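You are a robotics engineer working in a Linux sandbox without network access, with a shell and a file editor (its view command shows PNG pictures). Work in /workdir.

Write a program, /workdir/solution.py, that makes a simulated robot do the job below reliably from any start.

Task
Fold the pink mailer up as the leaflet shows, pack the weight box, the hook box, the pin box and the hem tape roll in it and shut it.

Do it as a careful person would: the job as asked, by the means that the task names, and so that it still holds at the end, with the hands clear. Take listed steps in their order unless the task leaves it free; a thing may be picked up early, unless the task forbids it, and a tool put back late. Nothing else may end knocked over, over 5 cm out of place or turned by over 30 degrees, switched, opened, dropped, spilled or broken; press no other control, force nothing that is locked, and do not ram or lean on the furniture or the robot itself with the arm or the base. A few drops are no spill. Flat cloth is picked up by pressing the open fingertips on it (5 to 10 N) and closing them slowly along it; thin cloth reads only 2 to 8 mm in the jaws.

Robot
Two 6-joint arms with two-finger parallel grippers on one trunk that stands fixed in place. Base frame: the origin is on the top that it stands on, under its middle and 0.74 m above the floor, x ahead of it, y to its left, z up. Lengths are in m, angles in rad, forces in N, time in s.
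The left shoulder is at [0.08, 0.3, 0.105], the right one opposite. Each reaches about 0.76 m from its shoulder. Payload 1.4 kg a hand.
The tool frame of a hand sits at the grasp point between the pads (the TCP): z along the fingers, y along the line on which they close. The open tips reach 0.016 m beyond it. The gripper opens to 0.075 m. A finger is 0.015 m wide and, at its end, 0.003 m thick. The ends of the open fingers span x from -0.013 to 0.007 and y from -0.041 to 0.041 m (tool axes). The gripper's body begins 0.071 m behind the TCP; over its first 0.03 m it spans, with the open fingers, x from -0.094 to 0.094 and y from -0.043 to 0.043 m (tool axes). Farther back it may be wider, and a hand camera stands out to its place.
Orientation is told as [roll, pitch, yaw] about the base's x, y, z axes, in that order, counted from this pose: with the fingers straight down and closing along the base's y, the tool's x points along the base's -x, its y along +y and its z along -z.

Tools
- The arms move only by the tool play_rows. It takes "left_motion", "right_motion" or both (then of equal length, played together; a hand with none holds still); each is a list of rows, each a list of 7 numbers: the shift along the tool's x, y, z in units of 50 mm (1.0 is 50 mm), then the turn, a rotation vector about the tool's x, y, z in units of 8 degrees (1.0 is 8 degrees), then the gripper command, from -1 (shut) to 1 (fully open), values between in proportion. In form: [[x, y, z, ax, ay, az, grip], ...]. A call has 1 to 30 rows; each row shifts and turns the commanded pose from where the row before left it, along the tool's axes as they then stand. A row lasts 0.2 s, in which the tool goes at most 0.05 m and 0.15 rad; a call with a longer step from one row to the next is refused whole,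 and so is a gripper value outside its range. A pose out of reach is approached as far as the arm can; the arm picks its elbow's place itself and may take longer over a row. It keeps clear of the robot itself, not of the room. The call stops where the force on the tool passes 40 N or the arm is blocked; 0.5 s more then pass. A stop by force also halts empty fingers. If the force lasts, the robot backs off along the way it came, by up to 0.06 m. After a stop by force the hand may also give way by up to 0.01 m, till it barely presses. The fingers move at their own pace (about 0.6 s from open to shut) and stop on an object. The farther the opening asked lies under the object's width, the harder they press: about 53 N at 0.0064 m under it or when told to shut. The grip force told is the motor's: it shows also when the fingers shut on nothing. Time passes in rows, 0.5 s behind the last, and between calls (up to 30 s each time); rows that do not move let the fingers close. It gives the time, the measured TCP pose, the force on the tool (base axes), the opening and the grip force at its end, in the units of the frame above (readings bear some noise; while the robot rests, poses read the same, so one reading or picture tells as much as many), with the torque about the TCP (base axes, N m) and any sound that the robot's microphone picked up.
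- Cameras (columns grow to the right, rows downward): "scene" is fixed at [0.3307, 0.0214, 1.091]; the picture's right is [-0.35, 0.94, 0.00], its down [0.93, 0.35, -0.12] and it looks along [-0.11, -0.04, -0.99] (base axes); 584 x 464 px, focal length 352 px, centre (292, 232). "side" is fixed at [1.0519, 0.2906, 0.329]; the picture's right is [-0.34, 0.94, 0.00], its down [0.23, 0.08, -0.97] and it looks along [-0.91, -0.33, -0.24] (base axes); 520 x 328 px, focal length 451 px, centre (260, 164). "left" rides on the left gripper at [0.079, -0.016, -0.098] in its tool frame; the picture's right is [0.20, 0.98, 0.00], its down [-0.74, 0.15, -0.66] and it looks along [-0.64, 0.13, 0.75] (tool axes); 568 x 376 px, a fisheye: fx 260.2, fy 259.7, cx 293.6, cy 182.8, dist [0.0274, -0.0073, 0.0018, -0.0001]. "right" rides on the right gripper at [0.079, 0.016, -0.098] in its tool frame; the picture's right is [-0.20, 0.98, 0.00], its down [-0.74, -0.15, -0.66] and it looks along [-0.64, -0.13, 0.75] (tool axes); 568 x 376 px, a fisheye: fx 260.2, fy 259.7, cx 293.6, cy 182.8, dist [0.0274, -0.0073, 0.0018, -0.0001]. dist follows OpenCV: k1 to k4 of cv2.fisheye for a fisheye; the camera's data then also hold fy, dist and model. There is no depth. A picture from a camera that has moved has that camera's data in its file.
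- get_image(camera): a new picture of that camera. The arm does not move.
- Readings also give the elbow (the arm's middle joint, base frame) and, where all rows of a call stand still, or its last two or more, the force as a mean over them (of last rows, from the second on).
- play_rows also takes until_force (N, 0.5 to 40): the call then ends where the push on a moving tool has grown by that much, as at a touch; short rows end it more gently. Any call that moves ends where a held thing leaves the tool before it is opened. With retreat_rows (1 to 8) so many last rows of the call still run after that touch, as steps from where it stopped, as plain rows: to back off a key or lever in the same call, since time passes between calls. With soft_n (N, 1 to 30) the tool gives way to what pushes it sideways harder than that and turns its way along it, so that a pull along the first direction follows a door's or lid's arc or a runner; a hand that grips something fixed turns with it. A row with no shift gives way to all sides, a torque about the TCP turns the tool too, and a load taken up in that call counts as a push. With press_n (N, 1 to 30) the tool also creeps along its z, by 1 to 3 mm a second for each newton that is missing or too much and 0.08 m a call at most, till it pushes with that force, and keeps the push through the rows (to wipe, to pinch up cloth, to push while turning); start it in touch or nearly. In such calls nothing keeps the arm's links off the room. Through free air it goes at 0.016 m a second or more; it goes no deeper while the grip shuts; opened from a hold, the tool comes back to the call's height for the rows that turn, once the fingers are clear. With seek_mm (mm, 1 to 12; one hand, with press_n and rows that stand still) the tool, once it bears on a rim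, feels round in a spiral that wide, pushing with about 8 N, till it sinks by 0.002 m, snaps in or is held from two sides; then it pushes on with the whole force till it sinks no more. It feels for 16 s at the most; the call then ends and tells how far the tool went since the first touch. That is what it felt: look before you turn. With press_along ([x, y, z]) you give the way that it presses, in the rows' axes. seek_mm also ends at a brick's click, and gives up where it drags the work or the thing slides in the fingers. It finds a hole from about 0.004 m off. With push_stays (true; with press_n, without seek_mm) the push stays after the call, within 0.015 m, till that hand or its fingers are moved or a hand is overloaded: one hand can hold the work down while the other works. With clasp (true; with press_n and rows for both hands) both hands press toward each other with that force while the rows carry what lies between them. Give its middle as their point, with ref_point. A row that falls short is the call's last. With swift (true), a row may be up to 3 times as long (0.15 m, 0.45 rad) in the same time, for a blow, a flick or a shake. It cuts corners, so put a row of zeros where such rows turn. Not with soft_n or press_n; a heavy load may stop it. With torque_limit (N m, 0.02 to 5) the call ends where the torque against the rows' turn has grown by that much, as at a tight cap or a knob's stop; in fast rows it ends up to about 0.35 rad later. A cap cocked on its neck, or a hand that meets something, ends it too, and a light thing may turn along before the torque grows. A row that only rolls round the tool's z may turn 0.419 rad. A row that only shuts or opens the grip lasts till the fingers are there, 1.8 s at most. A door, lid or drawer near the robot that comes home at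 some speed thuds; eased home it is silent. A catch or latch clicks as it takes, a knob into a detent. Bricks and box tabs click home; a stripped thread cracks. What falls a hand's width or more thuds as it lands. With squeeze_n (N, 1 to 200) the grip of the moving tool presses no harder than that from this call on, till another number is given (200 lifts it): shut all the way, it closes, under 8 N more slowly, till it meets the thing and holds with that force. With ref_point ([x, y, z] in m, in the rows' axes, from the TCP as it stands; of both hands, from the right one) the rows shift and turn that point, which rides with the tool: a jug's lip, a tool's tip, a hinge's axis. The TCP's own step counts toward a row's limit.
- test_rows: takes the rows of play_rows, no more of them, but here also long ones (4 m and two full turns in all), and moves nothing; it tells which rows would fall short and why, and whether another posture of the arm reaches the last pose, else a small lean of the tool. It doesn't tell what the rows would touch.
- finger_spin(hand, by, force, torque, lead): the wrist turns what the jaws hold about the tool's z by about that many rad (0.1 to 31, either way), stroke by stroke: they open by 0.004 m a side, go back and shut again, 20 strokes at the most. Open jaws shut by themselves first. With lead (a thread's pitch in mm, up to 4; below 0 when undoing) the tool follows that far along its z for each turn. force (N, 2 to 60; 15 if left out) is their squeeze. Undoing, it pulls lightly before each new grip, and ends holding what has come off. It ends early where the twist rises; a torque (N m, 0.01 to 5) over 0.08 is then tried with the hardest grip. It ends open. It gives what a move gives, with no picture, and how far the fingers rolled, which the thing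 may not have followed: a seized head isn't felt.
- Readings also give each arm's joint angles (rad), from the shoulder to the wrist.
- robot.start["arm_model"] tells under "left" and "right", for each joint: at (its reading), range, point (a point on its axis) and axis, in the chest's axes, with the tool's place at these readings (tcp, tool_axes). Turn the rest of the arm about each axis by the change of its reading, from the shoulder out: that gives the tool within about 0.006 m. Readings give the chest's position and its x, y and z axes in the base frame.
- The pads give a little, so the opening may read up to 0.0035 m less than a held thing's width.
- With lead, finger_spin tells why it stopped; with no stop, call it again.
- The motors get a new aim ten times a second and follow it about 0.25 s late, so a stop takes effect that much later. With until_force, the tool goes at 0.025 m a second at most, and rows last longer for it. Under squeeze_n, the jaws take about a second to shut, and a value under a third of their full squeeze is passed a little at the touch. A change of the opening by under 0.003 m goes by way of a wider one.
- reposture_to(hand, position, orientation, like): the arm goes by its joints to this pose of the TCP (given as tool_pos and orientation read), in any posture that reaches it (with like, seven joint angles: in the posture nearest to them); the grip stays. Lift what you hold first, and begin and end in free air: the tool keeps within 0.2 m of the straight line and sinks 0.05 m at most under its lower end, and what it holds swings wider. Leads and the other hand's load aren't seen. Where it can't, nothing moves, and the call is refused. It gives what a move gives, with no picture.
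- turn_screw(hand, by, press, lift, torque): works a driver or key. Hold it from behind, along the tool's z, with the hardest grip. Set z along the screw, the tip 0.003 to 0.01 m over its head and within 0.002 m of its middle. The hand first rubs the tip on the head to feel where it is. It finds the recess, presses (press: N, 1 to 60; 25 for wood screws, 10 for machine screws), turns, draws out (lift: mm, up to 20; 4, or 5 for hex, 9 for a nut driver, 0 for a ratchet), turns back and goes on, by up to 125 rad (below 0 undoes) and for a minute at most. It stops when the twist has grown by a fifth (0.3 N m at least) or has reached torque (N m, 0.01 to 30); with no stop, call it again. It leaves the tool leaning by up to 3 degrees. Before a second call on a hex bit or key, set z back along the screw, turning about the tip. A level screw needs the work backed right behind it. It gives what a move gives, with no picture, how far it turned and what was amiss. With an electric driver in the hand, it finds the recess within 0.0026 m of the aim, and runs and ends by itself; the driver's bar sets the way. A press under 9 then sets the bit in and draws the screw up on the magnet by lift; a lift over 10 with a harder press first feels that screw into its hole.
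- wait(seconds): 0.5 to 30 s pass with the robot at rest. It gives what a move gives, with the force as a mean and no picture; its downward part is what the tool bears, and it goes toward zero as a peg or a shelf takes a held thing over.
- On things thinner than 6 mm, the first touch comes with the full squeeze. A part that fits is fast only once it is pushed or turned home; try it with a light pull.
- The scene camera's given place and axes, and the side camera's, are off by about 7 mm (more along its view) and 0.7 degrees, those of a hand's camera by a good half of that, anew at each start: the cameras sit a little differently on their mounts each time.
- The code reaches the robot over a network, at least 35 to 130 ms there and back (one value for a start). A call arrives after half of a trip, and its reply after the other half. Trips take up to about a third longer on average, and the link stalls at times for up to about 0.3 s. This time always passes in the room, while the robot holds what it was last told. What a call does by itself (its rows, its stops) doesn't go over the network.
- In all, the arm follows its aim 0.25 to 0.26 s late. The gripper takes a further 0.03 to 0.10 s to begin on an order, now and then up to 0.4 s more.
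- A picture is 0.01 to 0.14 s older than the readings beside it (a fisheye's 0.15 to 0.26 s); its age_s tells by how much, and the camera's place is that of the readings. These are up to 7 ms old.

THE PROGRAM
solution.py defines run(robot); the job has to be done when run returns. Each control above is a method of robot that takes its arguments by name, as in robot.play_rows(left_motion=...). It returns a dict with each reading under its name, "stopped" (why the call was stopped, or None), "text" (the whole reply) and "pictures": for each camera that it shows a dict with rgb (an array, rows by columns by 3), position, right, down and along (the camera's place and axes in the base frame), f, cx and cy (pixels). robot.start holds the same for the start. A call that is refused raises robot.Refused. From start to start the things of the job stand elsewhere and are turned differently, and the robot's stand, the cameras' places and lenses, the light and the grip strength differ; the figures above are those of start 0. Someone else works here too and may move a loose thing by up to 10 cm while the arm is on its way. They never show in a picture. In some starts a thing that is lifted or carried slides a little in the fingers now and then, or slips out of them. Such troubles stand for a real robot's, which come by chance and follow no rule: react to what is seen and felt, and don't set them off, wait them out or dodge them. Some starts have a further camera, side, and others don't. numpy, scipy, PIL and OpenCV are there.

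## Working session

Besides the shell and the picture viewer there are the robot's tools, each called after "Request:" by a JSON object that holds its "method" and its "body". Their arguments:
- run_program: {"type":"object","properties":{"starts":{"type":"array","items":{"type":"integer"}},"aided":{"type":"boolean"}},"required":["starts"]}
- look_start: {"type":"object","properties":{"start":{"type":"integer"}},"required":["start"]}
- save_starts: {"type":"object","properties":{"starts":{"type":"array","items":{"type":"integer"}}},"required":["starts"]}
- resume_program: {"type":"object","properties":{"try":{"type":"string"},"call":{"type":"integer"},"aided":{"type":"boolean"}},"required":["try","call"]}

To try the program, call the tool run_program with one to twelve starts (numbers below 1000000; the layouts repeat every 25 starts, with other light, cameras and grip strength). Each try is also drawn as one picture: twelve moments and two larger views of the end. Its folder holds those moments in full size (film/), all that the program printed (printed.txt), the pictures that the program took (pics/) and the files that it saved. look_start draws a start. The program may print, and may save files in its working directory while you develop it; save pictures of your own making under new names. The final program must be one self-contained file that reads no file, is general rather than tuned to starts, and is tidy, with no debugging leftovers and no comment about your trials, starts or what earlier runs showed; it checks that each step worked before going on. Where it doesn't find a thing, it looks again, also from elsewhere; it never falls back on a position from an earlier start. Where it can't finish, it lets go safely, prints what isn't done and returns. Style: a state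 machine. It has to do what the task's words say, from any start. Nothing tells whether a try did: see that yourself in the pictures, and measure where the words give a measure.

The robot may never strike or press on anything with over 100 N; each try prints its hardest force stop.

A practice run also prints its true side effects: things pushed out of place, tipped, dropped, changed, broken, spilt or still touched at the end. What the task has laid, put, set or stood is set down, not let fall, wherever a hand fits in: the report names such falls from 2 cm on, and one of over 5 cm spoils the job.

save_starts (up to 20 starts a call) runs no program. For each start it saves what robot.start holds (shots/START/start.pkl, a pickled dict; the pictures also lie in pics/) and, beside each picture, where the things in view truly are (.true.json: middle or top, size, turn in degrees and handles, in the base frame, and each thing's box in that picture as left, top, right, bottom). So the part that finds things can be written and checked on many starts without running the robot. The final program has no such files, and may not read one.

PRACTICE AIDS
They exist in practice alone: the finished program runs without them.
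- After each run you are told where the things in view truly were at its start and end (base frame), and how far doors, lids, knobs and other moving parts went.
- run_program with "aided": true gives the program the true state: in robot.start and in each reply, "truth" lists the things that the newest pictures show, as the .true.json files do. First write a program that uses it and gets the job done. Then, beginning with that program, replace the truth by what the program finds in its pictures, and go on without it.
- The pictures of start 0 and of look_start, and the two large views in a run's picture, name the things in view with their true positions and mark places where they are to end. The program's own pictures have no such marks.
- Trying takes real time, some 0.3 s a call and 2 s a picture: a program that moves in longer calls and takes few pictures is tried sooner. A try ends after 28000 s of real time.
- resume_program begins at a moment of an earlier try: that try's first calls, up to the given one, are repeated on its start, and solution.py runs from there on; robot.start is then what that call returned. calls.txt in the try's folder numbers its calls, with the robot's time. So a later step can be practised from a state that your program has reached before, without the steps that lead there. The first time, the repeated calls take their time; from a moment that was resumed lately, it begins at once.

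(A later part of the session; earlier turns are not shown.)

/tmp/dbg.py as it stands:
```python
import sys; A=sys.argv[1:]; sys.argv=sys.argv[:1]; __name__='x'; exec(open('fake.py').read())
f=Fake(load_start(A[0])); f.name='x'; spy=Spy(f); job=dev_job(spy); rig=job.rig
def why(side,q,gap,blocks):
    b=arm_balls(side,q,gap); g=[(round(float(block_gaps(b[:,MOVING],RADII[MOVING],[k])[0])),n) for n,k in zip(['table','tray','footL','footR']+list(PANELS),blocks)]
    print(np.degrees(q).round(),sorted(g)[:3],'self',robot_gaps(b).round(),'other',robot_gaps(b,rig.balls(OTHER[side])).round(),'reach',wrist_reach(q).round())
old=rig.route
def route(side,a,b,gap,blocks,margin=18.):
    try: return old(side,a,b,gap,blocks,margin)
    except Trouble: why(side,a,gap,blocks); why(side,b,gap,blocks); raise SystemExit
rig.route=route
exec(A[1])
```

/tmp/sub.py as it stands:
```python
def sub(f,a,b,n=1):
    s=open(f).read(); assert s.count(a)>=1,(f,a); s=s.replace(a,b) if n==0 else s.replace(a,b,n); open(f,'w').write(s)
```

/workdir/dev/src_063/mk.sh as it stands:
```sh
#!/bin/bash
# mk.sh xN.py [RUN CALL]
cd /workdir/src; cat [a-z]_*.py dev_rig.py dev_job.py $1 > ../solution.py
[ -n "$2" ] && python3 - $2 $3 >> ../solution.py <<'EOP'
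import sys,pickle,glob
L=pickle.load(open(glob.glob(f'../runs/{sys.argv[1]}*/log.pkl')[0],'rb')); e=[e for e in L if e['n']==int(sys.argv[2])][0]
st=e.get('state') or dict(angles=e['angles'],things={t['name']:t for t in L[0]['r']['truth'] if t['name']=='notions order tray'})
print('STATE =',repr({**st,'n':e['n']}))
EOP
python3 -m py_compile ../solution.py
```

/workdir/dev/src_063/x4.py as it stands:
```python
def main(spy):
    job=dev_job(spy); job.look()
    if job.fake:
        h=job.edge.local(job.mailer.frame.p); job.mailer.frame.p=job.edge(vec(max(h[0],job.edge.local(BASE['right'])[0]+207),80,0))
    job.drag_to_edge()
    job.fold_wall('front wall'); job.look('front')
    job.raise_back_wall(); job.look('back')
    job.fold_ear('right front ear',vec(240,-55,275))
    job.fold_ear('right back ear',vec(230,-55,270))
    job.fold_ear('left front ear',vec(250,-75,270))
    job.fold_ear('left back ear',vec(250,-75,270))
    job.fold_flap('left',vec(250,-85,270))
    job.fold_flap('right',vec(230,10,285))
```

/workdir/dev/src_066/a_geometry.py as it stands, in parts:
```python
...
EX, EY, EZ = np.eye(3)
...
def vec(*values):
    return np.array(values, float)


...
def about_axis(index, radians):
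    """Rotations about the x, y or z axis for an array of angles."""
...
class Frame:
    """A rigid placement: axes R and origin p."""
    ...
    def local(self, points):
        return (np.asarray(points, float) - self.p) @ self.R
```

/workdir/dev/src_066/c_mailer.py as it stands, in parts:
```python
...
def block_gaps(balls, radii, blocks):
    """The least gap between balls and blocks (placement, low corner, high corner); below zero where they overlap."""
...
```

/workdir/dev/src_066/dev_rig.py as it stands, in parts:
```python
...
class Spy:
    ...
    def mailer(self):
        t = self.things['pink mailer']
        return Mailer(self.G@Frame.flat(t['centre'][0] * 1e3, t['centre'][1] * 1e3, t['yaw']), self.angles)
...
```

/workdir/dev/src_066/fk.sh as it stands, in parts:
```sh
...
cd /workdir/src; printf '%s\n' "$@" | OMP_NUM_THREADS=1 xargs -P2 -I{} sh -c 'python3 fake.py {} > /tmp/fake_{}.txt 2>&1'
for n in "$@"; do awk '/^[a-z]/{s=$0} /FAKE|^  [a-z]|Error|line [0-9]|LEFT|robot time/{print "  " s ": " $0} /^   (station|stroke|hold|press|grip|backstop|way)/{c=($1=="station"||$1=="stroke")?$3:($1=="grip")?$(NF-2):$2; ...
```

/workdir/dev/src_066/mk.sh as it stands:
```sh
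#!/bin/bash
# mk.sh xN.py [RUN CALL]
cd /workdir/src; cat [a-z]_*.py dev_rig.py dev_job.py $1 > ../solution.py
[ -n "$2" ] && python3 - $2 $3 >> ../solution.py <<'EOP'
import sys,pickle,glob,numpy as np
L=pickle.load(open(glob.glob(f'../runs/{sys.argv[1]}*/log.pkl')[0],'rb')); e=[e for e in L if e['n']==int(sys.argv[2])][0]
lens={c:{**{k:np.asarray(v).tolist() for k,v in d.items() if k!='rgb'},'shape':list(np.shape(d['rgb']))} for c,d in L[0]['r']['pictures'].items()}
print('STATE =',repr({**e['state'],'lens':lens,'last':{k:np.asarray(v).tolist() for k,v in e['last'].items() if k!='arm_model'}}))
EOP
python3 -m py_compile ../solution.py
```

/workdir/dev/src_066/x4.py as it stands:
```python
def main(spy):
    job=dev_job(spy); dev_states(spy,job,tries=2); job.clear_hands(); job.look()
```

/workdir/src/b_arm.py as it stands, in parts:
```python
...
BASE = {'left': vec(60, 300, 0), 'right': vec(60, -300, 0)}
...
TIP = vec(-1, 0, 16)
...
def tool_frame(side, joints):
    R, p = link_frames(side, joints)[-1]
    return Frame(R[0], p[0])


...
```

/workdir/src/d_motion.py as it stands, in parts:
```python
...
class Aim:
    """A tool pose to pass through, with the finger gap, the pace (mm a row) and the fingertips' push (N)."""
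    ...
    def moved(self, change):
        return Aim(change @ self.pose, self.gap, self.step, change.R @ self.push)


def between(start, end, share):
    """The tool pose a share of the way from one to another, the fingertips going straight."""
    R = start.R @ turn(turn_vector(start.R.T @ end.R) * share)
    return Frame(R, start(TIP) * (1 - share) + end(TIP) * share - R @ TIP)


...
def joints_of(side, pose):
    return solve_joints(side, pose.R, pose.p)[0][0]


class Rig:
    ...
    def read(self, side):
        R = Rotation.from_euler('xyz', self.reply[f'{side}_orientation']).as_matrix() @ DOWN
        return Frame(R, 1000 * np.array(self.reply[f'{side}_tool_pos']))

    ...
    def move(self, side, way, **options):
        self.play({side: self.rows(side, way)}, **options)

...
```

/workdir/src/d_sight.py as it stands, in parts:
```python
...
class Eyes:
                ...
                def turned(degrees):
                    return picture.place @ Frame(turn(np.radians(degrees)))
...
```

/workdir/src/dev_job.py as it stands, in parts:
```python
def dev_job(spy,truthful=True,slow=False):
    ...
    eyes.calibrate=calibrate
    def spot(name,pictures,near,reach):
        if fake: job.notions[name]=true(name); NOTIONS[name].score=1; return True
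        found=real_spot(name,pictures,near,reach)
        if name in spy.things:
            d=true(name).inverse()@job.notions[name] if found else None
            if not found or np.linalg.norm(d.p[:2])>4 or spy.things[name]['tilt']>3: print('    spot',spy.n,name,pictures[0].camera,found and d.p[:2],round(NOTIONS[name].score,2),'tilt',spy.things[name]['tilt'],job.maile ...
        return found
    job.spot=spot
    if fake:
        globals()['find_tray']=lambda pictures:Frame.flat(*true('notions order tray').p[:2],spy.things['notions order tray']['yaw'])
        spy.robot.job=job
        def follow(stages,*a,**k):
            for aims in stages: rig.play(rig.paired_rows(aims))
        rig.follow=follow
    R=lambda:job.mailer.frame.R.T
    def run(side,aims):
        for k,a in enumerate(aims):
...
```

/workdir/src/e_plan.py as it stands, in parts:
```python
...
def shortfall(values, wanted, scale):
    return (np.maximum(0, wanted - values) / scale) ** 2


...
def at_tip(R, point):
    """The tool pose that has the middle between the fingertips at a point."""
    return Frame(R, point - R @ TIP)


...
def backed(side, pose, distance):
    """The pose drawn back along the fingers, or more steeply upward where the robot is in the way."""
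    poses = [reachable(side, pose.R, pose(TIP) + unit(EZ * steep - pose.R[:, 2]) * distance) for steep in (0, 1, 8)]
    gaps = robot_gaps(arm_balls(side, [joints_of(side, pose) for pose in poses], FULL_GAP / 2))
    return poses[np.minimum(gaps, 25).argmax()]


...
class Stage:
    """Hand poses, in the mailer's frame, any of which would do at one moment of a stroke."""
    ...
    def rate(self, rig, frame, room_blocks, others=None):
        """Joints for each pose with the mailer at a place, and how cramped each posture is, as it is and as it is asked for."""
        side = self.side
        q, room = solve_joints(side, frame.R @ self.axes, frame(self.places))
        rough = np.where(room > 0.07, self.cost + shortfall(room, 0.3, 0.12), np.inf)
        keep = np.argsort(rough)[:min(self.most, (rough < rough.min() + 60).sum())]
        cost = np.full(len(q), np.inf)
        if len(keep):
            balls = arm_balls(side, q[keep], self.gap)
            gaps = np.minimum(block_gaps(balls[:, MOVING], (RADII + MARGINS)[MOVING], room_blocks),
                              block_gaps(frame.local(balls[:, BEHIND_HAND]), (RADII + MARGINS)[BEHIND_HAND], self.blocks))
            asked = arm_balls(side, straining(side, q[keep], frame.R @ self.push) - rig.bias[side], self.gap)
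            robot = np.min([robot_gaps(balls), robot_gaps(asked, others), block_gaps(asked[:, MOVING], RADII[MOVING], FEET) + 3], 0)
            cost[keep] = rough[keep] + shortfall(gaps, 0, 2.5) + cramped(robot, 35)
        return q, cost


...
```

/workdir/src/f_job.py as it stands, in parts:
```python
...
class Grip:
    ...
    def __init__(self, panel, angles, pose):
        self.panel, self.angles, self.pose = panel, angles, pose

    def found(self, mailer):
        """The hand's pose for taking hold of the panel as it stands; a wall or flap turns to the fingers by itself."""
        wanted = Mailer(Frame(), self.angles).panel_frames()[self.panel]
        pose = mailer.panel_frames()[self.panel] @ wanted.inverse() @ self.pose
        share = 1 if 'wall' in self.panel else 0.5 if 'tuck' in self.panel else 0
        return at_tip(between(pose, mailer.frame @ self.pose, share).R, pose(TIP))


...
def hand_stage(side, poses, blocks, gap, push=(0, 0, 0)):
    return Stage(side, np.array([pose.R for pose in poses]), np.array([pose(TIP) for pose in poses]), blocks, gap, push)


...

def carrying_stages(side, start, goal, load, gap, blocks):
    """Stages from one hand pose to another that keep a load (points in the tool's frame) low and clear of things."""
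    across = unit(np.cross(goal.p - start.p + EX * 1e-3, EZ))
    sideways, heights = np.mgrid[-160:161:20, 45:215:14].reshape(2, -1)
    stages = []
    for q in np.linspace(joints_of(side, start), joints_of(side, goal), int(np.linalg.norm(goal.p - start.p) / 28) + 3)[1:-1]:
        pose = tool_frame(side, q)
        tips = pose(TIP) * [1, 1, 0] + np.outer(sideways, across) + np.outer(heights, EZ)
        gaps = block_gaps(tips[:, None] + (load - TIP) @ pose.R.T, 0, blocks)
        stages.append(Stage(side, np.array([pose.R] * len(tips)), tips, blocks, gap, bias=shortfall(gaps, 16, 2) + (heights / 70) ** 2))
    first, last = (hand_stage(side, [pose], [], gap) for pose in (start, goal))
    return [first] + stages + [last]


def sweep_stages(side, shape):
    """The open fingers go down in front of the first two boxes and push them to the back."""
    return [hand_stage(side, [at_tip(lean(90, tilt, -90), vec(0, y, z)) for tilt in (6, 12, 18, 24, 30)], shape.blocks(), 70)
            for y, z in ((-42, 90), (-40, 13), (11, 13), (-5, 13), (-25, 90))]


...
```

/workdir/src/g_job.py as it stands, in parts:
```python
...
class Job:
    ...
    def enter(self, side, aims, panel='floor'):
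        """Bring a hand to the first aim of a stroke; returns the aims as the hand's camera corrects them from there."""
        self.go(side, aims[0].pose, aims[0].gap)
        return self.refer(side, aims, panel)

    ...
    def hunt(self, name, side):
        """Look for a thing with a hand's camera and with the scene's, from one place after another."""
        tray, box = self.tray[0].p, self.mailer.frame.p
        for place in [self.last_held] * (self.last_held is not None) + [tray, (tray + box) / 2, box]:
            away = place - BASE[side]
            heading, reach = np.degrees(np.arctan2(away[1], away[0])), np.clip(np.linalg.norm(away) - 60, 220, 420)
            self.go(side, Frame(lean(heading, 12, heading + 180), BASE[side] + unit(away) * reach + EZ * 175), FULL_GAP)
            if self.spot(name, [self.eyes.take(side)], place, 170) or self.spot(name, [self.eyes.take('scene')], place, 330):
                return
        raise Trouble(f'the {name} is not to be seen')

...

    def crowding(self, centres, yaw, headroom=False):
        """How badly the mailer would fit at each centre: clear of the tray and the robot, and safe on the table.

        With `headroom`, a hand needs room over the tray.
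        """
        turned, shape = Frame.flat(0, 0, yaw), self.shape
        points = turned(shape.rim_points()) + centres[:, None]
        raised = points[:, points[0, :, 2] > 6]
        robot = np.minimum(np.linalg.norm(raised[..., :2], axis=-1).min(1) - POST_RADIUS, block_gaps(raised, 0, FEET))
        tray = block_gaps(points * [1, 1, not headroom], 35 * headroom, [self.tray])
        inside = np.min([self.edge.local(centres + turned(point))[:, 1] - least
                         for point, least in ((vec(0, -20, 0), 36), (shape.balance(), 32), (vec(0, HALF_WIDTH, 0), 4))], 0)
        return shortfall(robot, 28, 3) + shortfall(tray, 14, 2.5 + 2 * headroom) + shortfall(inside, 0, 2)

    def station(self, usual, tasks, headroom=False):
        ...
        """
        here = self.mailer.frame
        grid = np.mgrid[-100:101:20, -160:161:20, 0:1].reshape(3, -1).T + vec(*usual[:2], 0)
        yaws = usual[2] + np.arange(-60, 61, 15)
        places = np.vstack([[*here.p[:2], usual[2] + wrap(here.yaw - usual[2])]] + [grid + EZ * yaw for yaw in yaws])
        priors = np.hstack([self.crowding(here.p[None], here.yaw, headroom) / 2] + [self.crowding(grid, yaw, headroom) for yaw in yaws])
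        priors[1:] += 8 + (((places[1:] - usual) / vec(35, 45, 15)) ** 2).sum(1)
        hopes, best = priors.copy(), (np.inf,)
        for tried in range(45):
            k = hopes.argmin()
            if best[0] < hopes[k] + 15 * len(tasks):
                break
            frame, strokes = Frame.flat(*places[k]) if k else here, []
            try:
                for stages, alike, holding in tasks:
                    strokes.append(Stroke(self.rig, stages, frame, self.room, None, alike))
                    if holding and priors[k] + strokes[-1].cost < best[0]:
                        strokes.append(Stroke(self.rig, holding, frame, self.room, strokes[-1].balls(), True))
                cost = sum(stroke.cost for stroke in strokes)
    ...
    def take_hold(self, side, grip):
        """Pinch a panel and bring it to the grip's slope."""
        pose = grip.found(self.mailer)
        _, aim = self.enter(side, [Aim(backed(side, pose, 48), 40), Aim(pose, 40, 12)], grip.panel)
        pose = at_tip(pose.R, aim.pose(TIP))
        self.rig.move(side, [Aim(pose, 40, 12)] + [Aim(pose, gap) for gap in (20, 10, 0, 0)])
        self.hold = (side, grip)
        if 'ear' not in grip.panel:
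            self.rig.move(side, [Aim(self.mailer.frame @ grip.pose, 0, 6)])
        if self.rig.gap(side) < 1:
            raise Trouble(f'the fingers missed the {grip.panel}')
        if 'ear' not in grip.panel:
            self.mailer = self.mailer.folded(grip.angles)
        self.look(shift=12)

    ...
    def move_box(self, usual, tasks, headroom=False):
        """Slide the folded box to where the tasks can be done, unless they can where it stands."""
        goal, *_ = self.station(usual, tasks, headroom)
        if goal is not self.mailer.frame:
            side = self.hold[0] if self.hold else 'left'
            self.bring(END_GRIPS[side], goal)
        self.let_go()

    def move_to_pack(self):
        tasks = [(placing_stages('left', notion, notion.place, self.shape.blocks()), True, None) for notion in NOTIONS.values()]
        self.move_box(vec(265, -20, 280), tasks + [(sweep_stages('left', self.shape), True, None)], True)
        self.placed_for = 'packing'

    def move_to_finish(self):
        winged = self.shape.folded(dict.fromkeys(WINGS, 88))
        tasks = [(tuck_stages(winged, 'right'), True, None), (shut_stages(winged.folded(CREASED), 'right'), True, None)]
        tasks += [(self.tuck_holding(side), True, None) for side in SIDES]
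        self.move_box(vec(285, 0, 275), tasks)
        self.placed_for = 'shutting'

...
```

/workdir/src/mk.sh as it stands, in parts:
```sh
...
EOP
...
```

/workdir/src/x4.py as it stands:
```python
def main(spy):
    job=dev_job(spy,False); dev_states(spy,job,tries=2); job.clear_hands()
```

```bash
cd /workdir/src; cat > /tmp/e1.py <<'EOF'
exec(open('/tmp/sub.py').read())
sub('f_job.py','''        self.panel, self.angles, self.pose = panel, angles, pose
''','''        self.panel, self.angles, self.pose = panel, angles, pose
        self.wide = 62.0 if 'tuck' in panel else 40.0
''')
sub('f_job.py','''        share = 1 if 'wall' in self.panel else 0.5 if 'tuck' in self.panel else 0
        return at_tip(between(pose, mailer.frame @ self.pose, share).R, pose(TIP))
''','''        return pose if 'ear' in self.panel else Frame(mailer.frame.R @ self.pose.R, pose.p)
''')
sub('g_job.py','''        _, aim = self.enter(side, [Aim(backed(side, pose, 48), 40), Aim(pose, 40, 12)], grip.panel)
        pose = at_tip(pose.R, aim.pose(TIP))
        self.rig.move(side, [Aim(pose, 40, 12)] + [Aim(pose, gap) for gap in (20, 10, 0, 0)])
''','''        _, aim = self.enter(side, [Aim(backed(side, pose, 48), grip.wide), Aim(pose, grip.wide, 12)], grip.panel)
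        pose = at_tip(pose.R, aim.pose(TIP))
        self.rig.move(side, [Aim(pose, grip.wide, 12)] + [Aim(pose, gap) for gap in (grip.wide - 15, 20, 10, 0, 0)])
''')
sub('e_plan.py','rough = np.where(room > 0.07, self.cost + shortfall(room, 0.3, 0.12), np.inf)','rough = np.where(room > 0, self.cost + shortfall(room, 0.3, 0.12) + shortfall(room, 0.09, 0.008), np.inf)')
sub('g_job.py','np.clip(np.linalg.norm(away) - 60, 220, 420)','np.clip(np.linalg.norm(away) - 110, 220, 370)')
sub('g_job.py','vec(285, 0, 275), tasks','vec(270, 0, 270), tasks')
sub('g_job.py','''        for tried in range(45):
            k = hopes.argmin()
            if best[0] < hopes[k] + 15 * len(tasks):''','''        for tried in range(120):
            k = hopes.argmin()
            if best[0] < hopes[k] + 15 * len(tasks) + 8 * max(0, tried - 40):''')
EOF
python3 /tmp/e1.py; ./mk.sh x4.py; OMP_NUM_THREADS=1 python3 fake.py 4@10 | cut -c1-200 | grep -v click & OMP_NUM_THREADS=1 python3 /tmp/dbg.py 8@15 "
for lid in (-28,-46):
 job.mailer.angles['lid']=lid
 winged = job.shape.folded(dict.fromkeys(WINGS, 88))
 tasks = [(tuck_stages(winged, 'right'), True, None), (shut_stages(winged.folded(CREASED), 'right'), True, None)]
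 tasks += [(job.tuck_holding(side), True, None) for side in SIDES]
 for x,y,yaw in ((250,0,270),(270,0,270),(290,0,270),(270,-40,270),(290,-40,270),(305,-80,265),(270,-40,255),(270,-80,240)):
  F=Frame.flat(x,y,yaw); c=[]
  for st,al,_ in tasks:
    try: c.append(round(Stroke(rig,st,F,job.room,None,al).cost))
    except Trouble: c.append(None)
  print(x,y,yaw,job.crowding(F.p[None],yaw),c)
" > /tmp/o2.txt; wait; cat /tmp/o2.txt
```

```text
pack the weight box
   @ 10 282 367
   grip weight box 1.0 12>42 c-137
   grip weight box 1.0 12>42 c-137
   seen [0. 0. 0.] 0 1
   carry 243 [48, 59, 59, 73, 101, 143, 157, 129, 101, 101, 45, 45, 101, 115, 115, 101, 87, 88]
pack the hook box
   @ 11 293 398
   grip hook box 2.0 12>35 c-144
   grip hook box 2.0 12>35 c-144
   seen [0. 0. 0.] 0 1
   carry 225 [50, 87, 157, 157, 129, 129, 87, 59, 45, 45, 143, 129, 115, 90]
push the first two boxes back
   @ 12 302 424
   stroke left 27 3 22 0 0 1 18>44 c-135
pack the pin box
   @ 13 309 433
   grip pin box inf 36>131 c-49
   grip pin box 3.0 24>-49 c131
   seen [0. 0. 0.] 0 1
   carry 64 [48, 45, 45, 45, 45, 45, 45, 59, 73, 85]
   grip pin box 7.0 12>-29 c151
   seen [ 48.4 208.6   5. ] -20 1
   grip pin box inf 36>131 c-49
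   in ['pack', 'transfer', 'approach']
  the pin box is out of reach
pack the pin box
   @ 13 329 460
   grip pin box inf 36>131 c-49
   grip pin box 3.0 24>-49 c131
   seen [0. 0. 0.] 0 1
   carry 64 [48, 45, 45, 45, 45, 45, 45, 59, 73, 85]
   grip pin box 7.0 12>-29 c151
   seen [ 48.4 208.6   5. ] -20 1
   grip pin box inf 36>131 c-49
   in ['pack', 'transfer', 'approach']
  the pin box is out of reach
LEFT ['pack the pin box']
4@10 robot time 481 cpu 7.8
250 0 270 [28.5] [9, 29, 0, 0]
270 0 270 [57.8] [2, 30, 0, 0]
290 0 270 [57.8] [2, 30, 0, 0]
270 -40 270 [0.] [None, 30, 0, 0]
290 -40 270 [2.] [57, 31, 0, 0]
305 -80 265 [0.] [119, 31, 86, 0]
270 -40 255 [0.] [2, 24, 26, 0]
270 -80 240 [0.] [12, 15, None, 0]
250 0 270 [28.5] [9, 29, 0, 0]
270 0 270 [57.8] [2, 30, 0, 0]
290 0 270 [57.8] [2, 30, 0, 0]
270 -40 270 [0.] [None, 30, 0, 0]
290 -40 270 [2.] [57, 31, 21, 0]
305 -80 265 [0.] [119, 31, 94, 0]
270 -40 255 [0.] [2, 24, 60, 0]
270 -80 240 [0.] [12, 15, None, 0]
```

```bash
cd /workdir/src; cat > /tmp/e1.py <<'EOF'
exec(open('/tmp/sub.py').read())
sub('g_job.py','''        With `headroom`, a hand needs room over the tray.''','''        For `packing`, a hand needs room over the tray, and the lid should not stand between the tray and the box.''')
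sub('g_job.py','''        return shortfall(robot, 28, 3) + shortfall(tray, 14, 2.5 + 2 * headroom) + shortfall(inside, 0, 2)''','''        across, ahead, _ = turned.local(self.tray[0].p - centres).T
        screening = shortfall(np.degrees(np.arctan2(np.abs(across), ahead)), 60, 3) * packing
        return shortfall(robot, 28, 3) + shortfall(tray, 14, 2.5 + 2 * headroom) + shortfall(inside, 0, 2) + screening''')
s=open('g_job.py').read().replace('headroom','packing'); open('g_job.py','w').write(s)
sub('dev_job.py',"if fake: job.notions[name]=true(name);","if fake: job.notions[name]=moved.get(name) or true(name);")
sub('dev_job.py',"    job.spot=spot\n","""    job.spot=spot; moved={}; real_transfer=job.transfer
    def transfer(name,*a): real_transfer(name,*a); moved[name]=job.notions[name]
    job.transfer=transfer
""")
EOF
python3 /tmp/e1.py; ./mk.sh x4.py; sed -i 's/|backstop|way)/|backstop|way|carry)/' fk.sh; time ./fk.sh 4 8 1 6 9 16
```

```text
 pack the pin box: carry 109 [48, 45, 45, 45, 73, 73, 73, 101, 115, 129, 143
 shut the lid: LEFT []
 shut the lid: 4 robot time 633 cpu 67.7
 fold up the back wall: station 37 73 [ 175. -115.] 230 [36, 26]
 fold in the right front ear: way 78
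 set the box near the tray: station 1 71 [305. -80.] 265 [0, 29, 5, 5, 20]
 pack the pin box: carry 100 [48, 59, 59, 73, 87, 101, 101, 101, 88]
 pack the hem tape roll: carry 91 [50, 45, 45, 45, 45, 59, 73, 87, 101, 101, 87, 8
 shut the lid: LEFT []
 shut the lid: 8 robot time 676 cpu 71.2
 pack the hem tape roll: carry 79 [50, 45, 45, 45, 45, 59, 73, 87, 101, 101, 101, 
 shut the lid: LEFT []
 shut the lid: 1 robot time 653 cpu 72.1
 shut the lid: LEFT []
 shut the lid: 6 robot time 638 cpu 69.7
 fold up the back wall: station 35 84 [175. -35.] 245 [22, 12]
 roll in the left wall: station 41 92 [250. -65.] 240 [42, 0]
 pack the hook box: carry 80 [50, 45, 45, 45, 59, 59, 73, 87, 101, 115, 101, 
 pack the hem tape roll: carry 78 [50, 45, 45, 45, 45, 45, 59, 73, 101, 101, 101, 
 set the box between the arms: station 10 82 [210. 40.] 285 [39, 30, 0, 0]
 shut the lid: LEFT []
 shut the lid: 9 robot time 652 cpu 72.0
 fold up the front wall: FAKE: robot gap 37, table gap 3 ('both', 0, 2, [[192.0, 156.0, -12.0], [211.0, 87.0, -2.0]]) ['raise_front_wall', 'fold_wall'
 pack the weight box: carry 390 [48, 45, 45, 45, 45, 45, 45, 45, 45, 45, 45, 59
 pack the hook box: carry 133 [50, 45, 45, 59, 59, 45, 45, 45, 45, 45, 45, 45
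 pack the pin box: carry 424 [48, 45, 45, 45, 45, 45, 45, 45, 45, 45, 45, 45
 pack the hem tape roll: carry 446 [50, 45, 45, 45, 45, 45, 45, 45, 45, 45, 45, 59
 shut the lid: LEFT []
 shut the lid: 16 robot time 679 cpu 65.0
real	3m36.055s
user	6m39.182s
sys	0m2.135s
```

```bash
cd /workdir/src; OMP_NUM_THREADS=1 python3 /tmp/dbg.py 16@13 "
name='pin box';side='left'; notion=NOTIONS[name]
job.let_go(); job.park('right'); place=job.mailer.frame@notion.place
grip,pose=job.approach(name,side,place); job.pick_up(name,side,pose)
lifted=reachable(side, pose.R, pose(TIP) + EZ * 36)
stages = carrying_stages(side, lifted, OVER@place @ grip, grip.local(notion.outline()), 36, job.obstacles(name))
way = Stroke(rig,stages, Frame(), job.room, rig.balls('right'),steadiness=3)
for s,k,q,a in zip(stages,way.chain,way.joints,way.aims): print(a.pose(TIP).round(),describe(a.pose.R),np.degrees(q).round(),round(s.cost[k]),round(s.rate(rig,Frame(),job.room)[1][k]))
"
```

```text
   grip pin box 7.0 12>96 c-84
   seen [0. 0. 0.] 0 1
[234. 546.  48.] 12>96 c-83 [ 55.   6. 111.  53.  -8. -40.] 0 0
[279. 522.  45.] 12>92 c-86 [ 46.   9. 109.  54.  -8. -47.] 0 0
[302. 497.  45.] 11>89 c-89 [ 40.   9. 109.  55.  -9. -50.] 0 0
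[321. 470.  45.] 11>86 c-91 [ 34.   9. 108.  56.  -9. -53.] 0 0
[338. 442.  45.] 11>83 c-94 [ 28.   9. 108.  56.  -9. -56.] 0 0
[351. 412.  45.] 11>81 c-97 [ 23.   9. 108.  57.  -9. -60.] 0 0
[360. 382.  45.] 10>78 c-99 [ 17.   9. 108.  58.  -9. -63.] 0 0
[387. 348.  45.] 10>76 c-102 [ 10.  14. 103.  59.  -9. -67.] 0 0
[409. 315.  45.] 10>73 c-105 [  4.  18.  98.  61.  -9. -70.] 0 0
[429. 281.  45.] 10>71 c-108 [ -1.  22.  92.  63. -10. -73.] 0 0
[445. 248.  45.] 10>69 c-110 [ -6.  26.  85.  66. -10. -75.] 0 0
[457. 216.  45.] 10>67 c-113 [-10.  31.  79.  68. -10. -77.] 0 0
[467. 186.  45.] 10>64 c-116 [-14.  35.  72.  71. -10. -78.] 0 0
[474. 156.  45.] 10>62 c-118 [-18.  39.  66.  73. -10. -79.] 7 7
[438. 133.  87.] 11>59 c-121 [-23.  33.  66.  80. -10. -81.] 4 6
[440. 107.  73.] 11>57 c-124 [-26.  36.  65.  78. -11. -82.] 1 2
[419.  86.  73.] 11>54 c-126 [-30.  34.  68.  77. -11. -83.] 61 62
[297.  77. 129.] 11>51 c-129 [-42.  12.  85.  83. -11. -93.] 54 58
[253.  63. 101.] 12>48 c-132 [-50.   8.  97.  77. -12. -98.] 2 3
[188.  54.  88.] 12>44 c-135 [ -62.    2.  106.   75.  -11. -107.] 0 1
```

```bash
cd /workdir/src; cat > /tmp/e1.py <<'EOF'
exec(open('/tmp/sub.py').read())
s=open('f_job.py').read()
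a=s.index('def carrying_stages'); b=s.index('def sweep_stages')
s=s[:a]+'''def carrying_stages(side, start, goal, load, gap, blocks):
    """Stages from one hand pose to another that keep a load (points in the tool's frame) low and clear of things."""
    outward, heights, swings = np.mgrid[-160:161:20, 45:215:17, -25:26:25].reshape(3, -1)
    stages = []
    for q in np.linspace(joints_of(side, start), joints_of(side, goal), int(np.linalg.norm(goal.p - start.p) / 28) + 3)[1:-1]:
        pose = tool_frame(side, q)
        axes = about_axis(2, np.radians(swings)) @ pose.R
        tips = pose(TIP) * [1, 1, 0] + np.outer(outward, vec(np.cos(q[0]), np.sin(q[0]), 0)) + np.outer(heights, EZ)
        gaps = block_gaps(tips[:, None] + (load - TIP) @ axes.transpose(0, 2, 1), 0, blocks)
        stages.append(Stage(side, axes, tips, blocks, gap, bias=shortfall(gaps, 16, 2) + (heights / 70) ** 2, most=len(tips)))
    first, last = (hand_stage(side, [pose], [], gap) for pose in (start, goal))
    return [first] + stages + [last]


'''+s[b:]
open('f_job.py','w').write(s)
EOF
python3 /tmp/e1.py; ./mk.sh x4.py;  OMP_NUM_THREADS=1 python3 /tmp/dbg.py 16@13 "
name='pin box';side='left'; notion=NOTIONS[name]
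job.let_go(); job.park('right'); place=job.mailer.frame@notion.place
grip,pose=job.approach(name,side,place); job.pick_up(name,side,pose)
lifted=reachable(side, pose.R, pose(TIP) + EZ * 36); t=time.time()
stages = carrying_stages(side, lifted, OVER@place @ grip, grip.local(notion.outline()), 36, job.obstacles(name))
way = Stroke(rig,stages, Frame(), job.room, rig.balls('right'),steadiness=3); print(time.time()-t,way.cost)
for s,k,q,a in zip(stages,way.chain,way.joints,way.aims): print(a.pose(TIP).round(),describe(a.pose.R),np.degrees(q).round(),round(s.cost[k]),round(s.rate(rig,Frame(),job.room)[1][k]))
"
```

```text
   grip pin box 7.0 12>96 c-84
   seen [0. 0. 0.] 0 1
1.3213868141174316 260.41002479835237
[234. 546.  48.] 12>96 c-83 [ 55.   6. 111.  53.  -8. -40.] 0 0
[259. 524.  45.] 12>92 c-86 [ 49.   6. 112.  53.  -8. -44.] 0 0
[267. 486.  45.] 11>89 c-89 [ 43.   2. 117.  54.  -8. -47.] 0 0
[269. 449.  45.] 11>86 c-91 [ 37.  -3. 121.  55.  -8. -51.] 0 0
[283. 424.  45.] 11>83 c-94 [ 31.  -3. 121.  55.  -9. -54.] 0 0
[276. 389.  62.] 11>81 c-97 [ 24.  -8. 122.  60.  -9. -58.] 1 1
[265. 358.  79.] 10>78 c-99 [ 18. -13. 122.  66.  -9. -61.] 1 1
[249. 331.  96.] 10>76 c-102 [ 12. -18. 122.  72.  -9. -65.] 2 2
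[250. 310.  96.] 10>73 c-105 [  6. -18. 122.  73.  -9. -68.] 2 2
[249. 289.  96.] 10>71 c-108 [ -0. -19. 122.  73. -10. -72.] 2 2
[246. 269.  96.] 10>69 c-110 [ -6. -19. 122.  74. -10. -75.] 2 2
[221. 254. 113.] 10>67 c-113 [-12. -23. 121.  80. -10. -79.] 7 9
[176. 250.  96.] 10>64 c-116 [-19. -33. 130.  82. -10. -82.] 20 23
[169. 239.  79.] 10>62 c-118 [-25. -34. 134.  79. -10. -86.] 32 33
[161. 229.  96.] 11>59 c-121 [-31. -33. 130.  84. -11. -89.] 20 27
[153. 219.  96.] 11>57 c-124 [-37. -34. 130.  84. -11. -93.] 22 37
[172. 184. 113.] 11>54 c-126 [-43. -24. 121.  84. -11. -96.] 23 34
[185. 144.  96.] 11>51 c-129 [ -49.  -15.  120.   78.  -11. -100.] 2 3
[191. 100.  96.] 12>48 c-132 [ -56.   -7.  113.   77.  -11. -104.] 2 3
[188.  54.  88.] 12>44 c-135 [ -62.    2.  106.   75.  -11. -107.] 0 1
```

```bash
cd /workdir/src; cat > /tmp/e1.py <<'EOF'
exec(open('/tmp/sub.py').read())
sub('g_job.py','''and the lid should not stand between the tray and the box.''','''and a lane between the lid and its arm's foot.''')
sub('g_job.py','''        across, ahead, _ = turned.local(self.tray[0].p - centres).T
        screening = shortfall(np.degrees(np.arctan2(np.abs(across), ahead)), 60, 3) * packing
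''','''        lane = np.linalg.norm((centres + turned(vec(-137, 110, 0)) - BASE['left']), axis=1) if packing else np.inf
''')
sub('g_job.py','+ screening','+ shortfall(lane, 320, 7)')
sub('g_job.py','self.move_box(vec(265, -20, 280)','self.move_box(vec(265, -20, 270)')
sub('f_job.py','''    outward, heights, swings = np.mgrid[-160:161:20, 45:215:17, -25:26:25].reshape(3, -1)''','''    outward, heights = np.mgrid[-160:161:20, 45:215:14].reshape(2, -1)''')
sub('f_job.py','''        axes = about_axis(2, np.radians(swings)) @ pose.R
''','')
sub('f_job.py','(load - TIP) @ axes.transpose(0, 2, 1), 0, blocks)\n        stages.append(Stage(side, axes, tips, blocks, gap, bias=shortfall(gaps, 16, 2) + (heights / 70) ** 2, most=len(tips)))','(load - TIP) @ pose.R.T, 0, blocks)\n        stages.append(Stage(side, np.array([pose.R] * len(tips)), tips, blocks, gap, bias=shortfall(gaps, 16, 2) + (heights / 70) ** 2))')
EOF
python3 /tmp/e1.py; ./mk.sh x4.py; ./fk.sh 4@9 16@9 8@9 1@9 6@9 9@9; grep -h "station\|carry" /tmp/fake_{4,16}@9.txt
```

```text
 pack the weight box: carry 74 [48, 45, 73, 59, 59, 87, 101, 115, 129, 143, 129
 pack the pin box: carry 149 [48, 45, 45, 73, 101, 129, 143, 171, 157, 157, 
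 pack the hem tape roll: carry 87 [50, 73, 87, 129, 143, 129, 129, 129, 115, 115, 
 shut the lid: LEFT []
 shut the lid: 4@9 robot time 623 cpu 14.0
 pack the hook box: carry 75 [50, 45, 45, 59, 59, 59, 59, 45, 45, 45, 45, 45,
 pack the hem tape roll: carry 88 [50, 45, 45, 45, 45, 45, 45, 45, 45, 45, 45, 45,
 shut the lid: LEFT []
 shut the lid: 16@9 robot time 651 cpu 14.4
 pack the pin box: carry 73 [48, 59, 59, 73, 87, 101, 101, 101, 101, 88]
 pack the hem tape roll: carry 94 [50, 59, 59, 59, 59, 73, 87, 101, 101, 101, 87, 
 shut the lid: LEFT []
 shut the lid: 8@9 robot time 673 cpu 13.2
 shut the lid: LEFT []
 shut the lid: 1@9 robot time 635 cpu 12.6
 shut the lid: LEFT []
 shut the lid: 6@9 robot time 627 cpu 15.6
 set the box between the arms: station 11 82 [210. 40.] 285 [39, 30, 0, 0]
 shut the lid: LEFT []
 shut the lid: 9@9 robot time 650 cpu 16.8
   station 1 35 [265. -20.] 270 [0, 2, 5, 1, 20]
   carry 74 [48, 45, 73, 59, 59, 87, 101, 115, 129, 143, 129, 129, 115, 101, 101, 101, 88]
   carry 60 [50, 59, 59, 73, 87, 101, 101, 101, 101, 115, 115, 115, 101, 101, 101, 90]
   carry 149 [48, 45, 45, 73, 101, 129, 143, 171, 157, 157, 143, 129, 115, 101, 87, 73, 73, 88]
   carry 87 [50, 73, 87, 129, 143, 129, 129, 129, 115, 115, 101, 87, 73, 73, 73, 90]
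   station 1 34 [265. -20.] 270 [4, 30, 0, 0]
   station 1 36 [245. -20.] 270 [0, 2, 5, 1, 20]
   carry 56 [48, 45, 45, 45, 45, 45, 45, 45, 45, 45, 45, 59, 45, 45, 59, 73, 73, 87, 101, 101, 101, 101, 87, 88]
   carry 75 [50, 45, 45, 59, 59, 59, 59, 45, 45, 45, 45, 45, 45, 45, 45, 45, 59, 73, 87, 101, 129, 143, 143, 129, 115, 101, 90]
   carry 45 [48, 45, 45, 45, 45, 45, 45, 45, 45, 45, 45, 45, 45, 59, 73, 87, 87, 101, 101, 101, 88]
   carry 88 [50, 45, 45, 45, 45, 45, 45, 45, 45, 45, 45, 45, 45, 45, 45, 59, 87, 115, 115, 115, 101, 87, 73, 90]
   station 1 36 [245. -20.] 270 [6, 29, 0, 0]
```

```bash
cd /workdir/src; ./mk.sh x4.py; cp -r /workdir/src /workdir/dev/src_067
```

```text
(no output)
```

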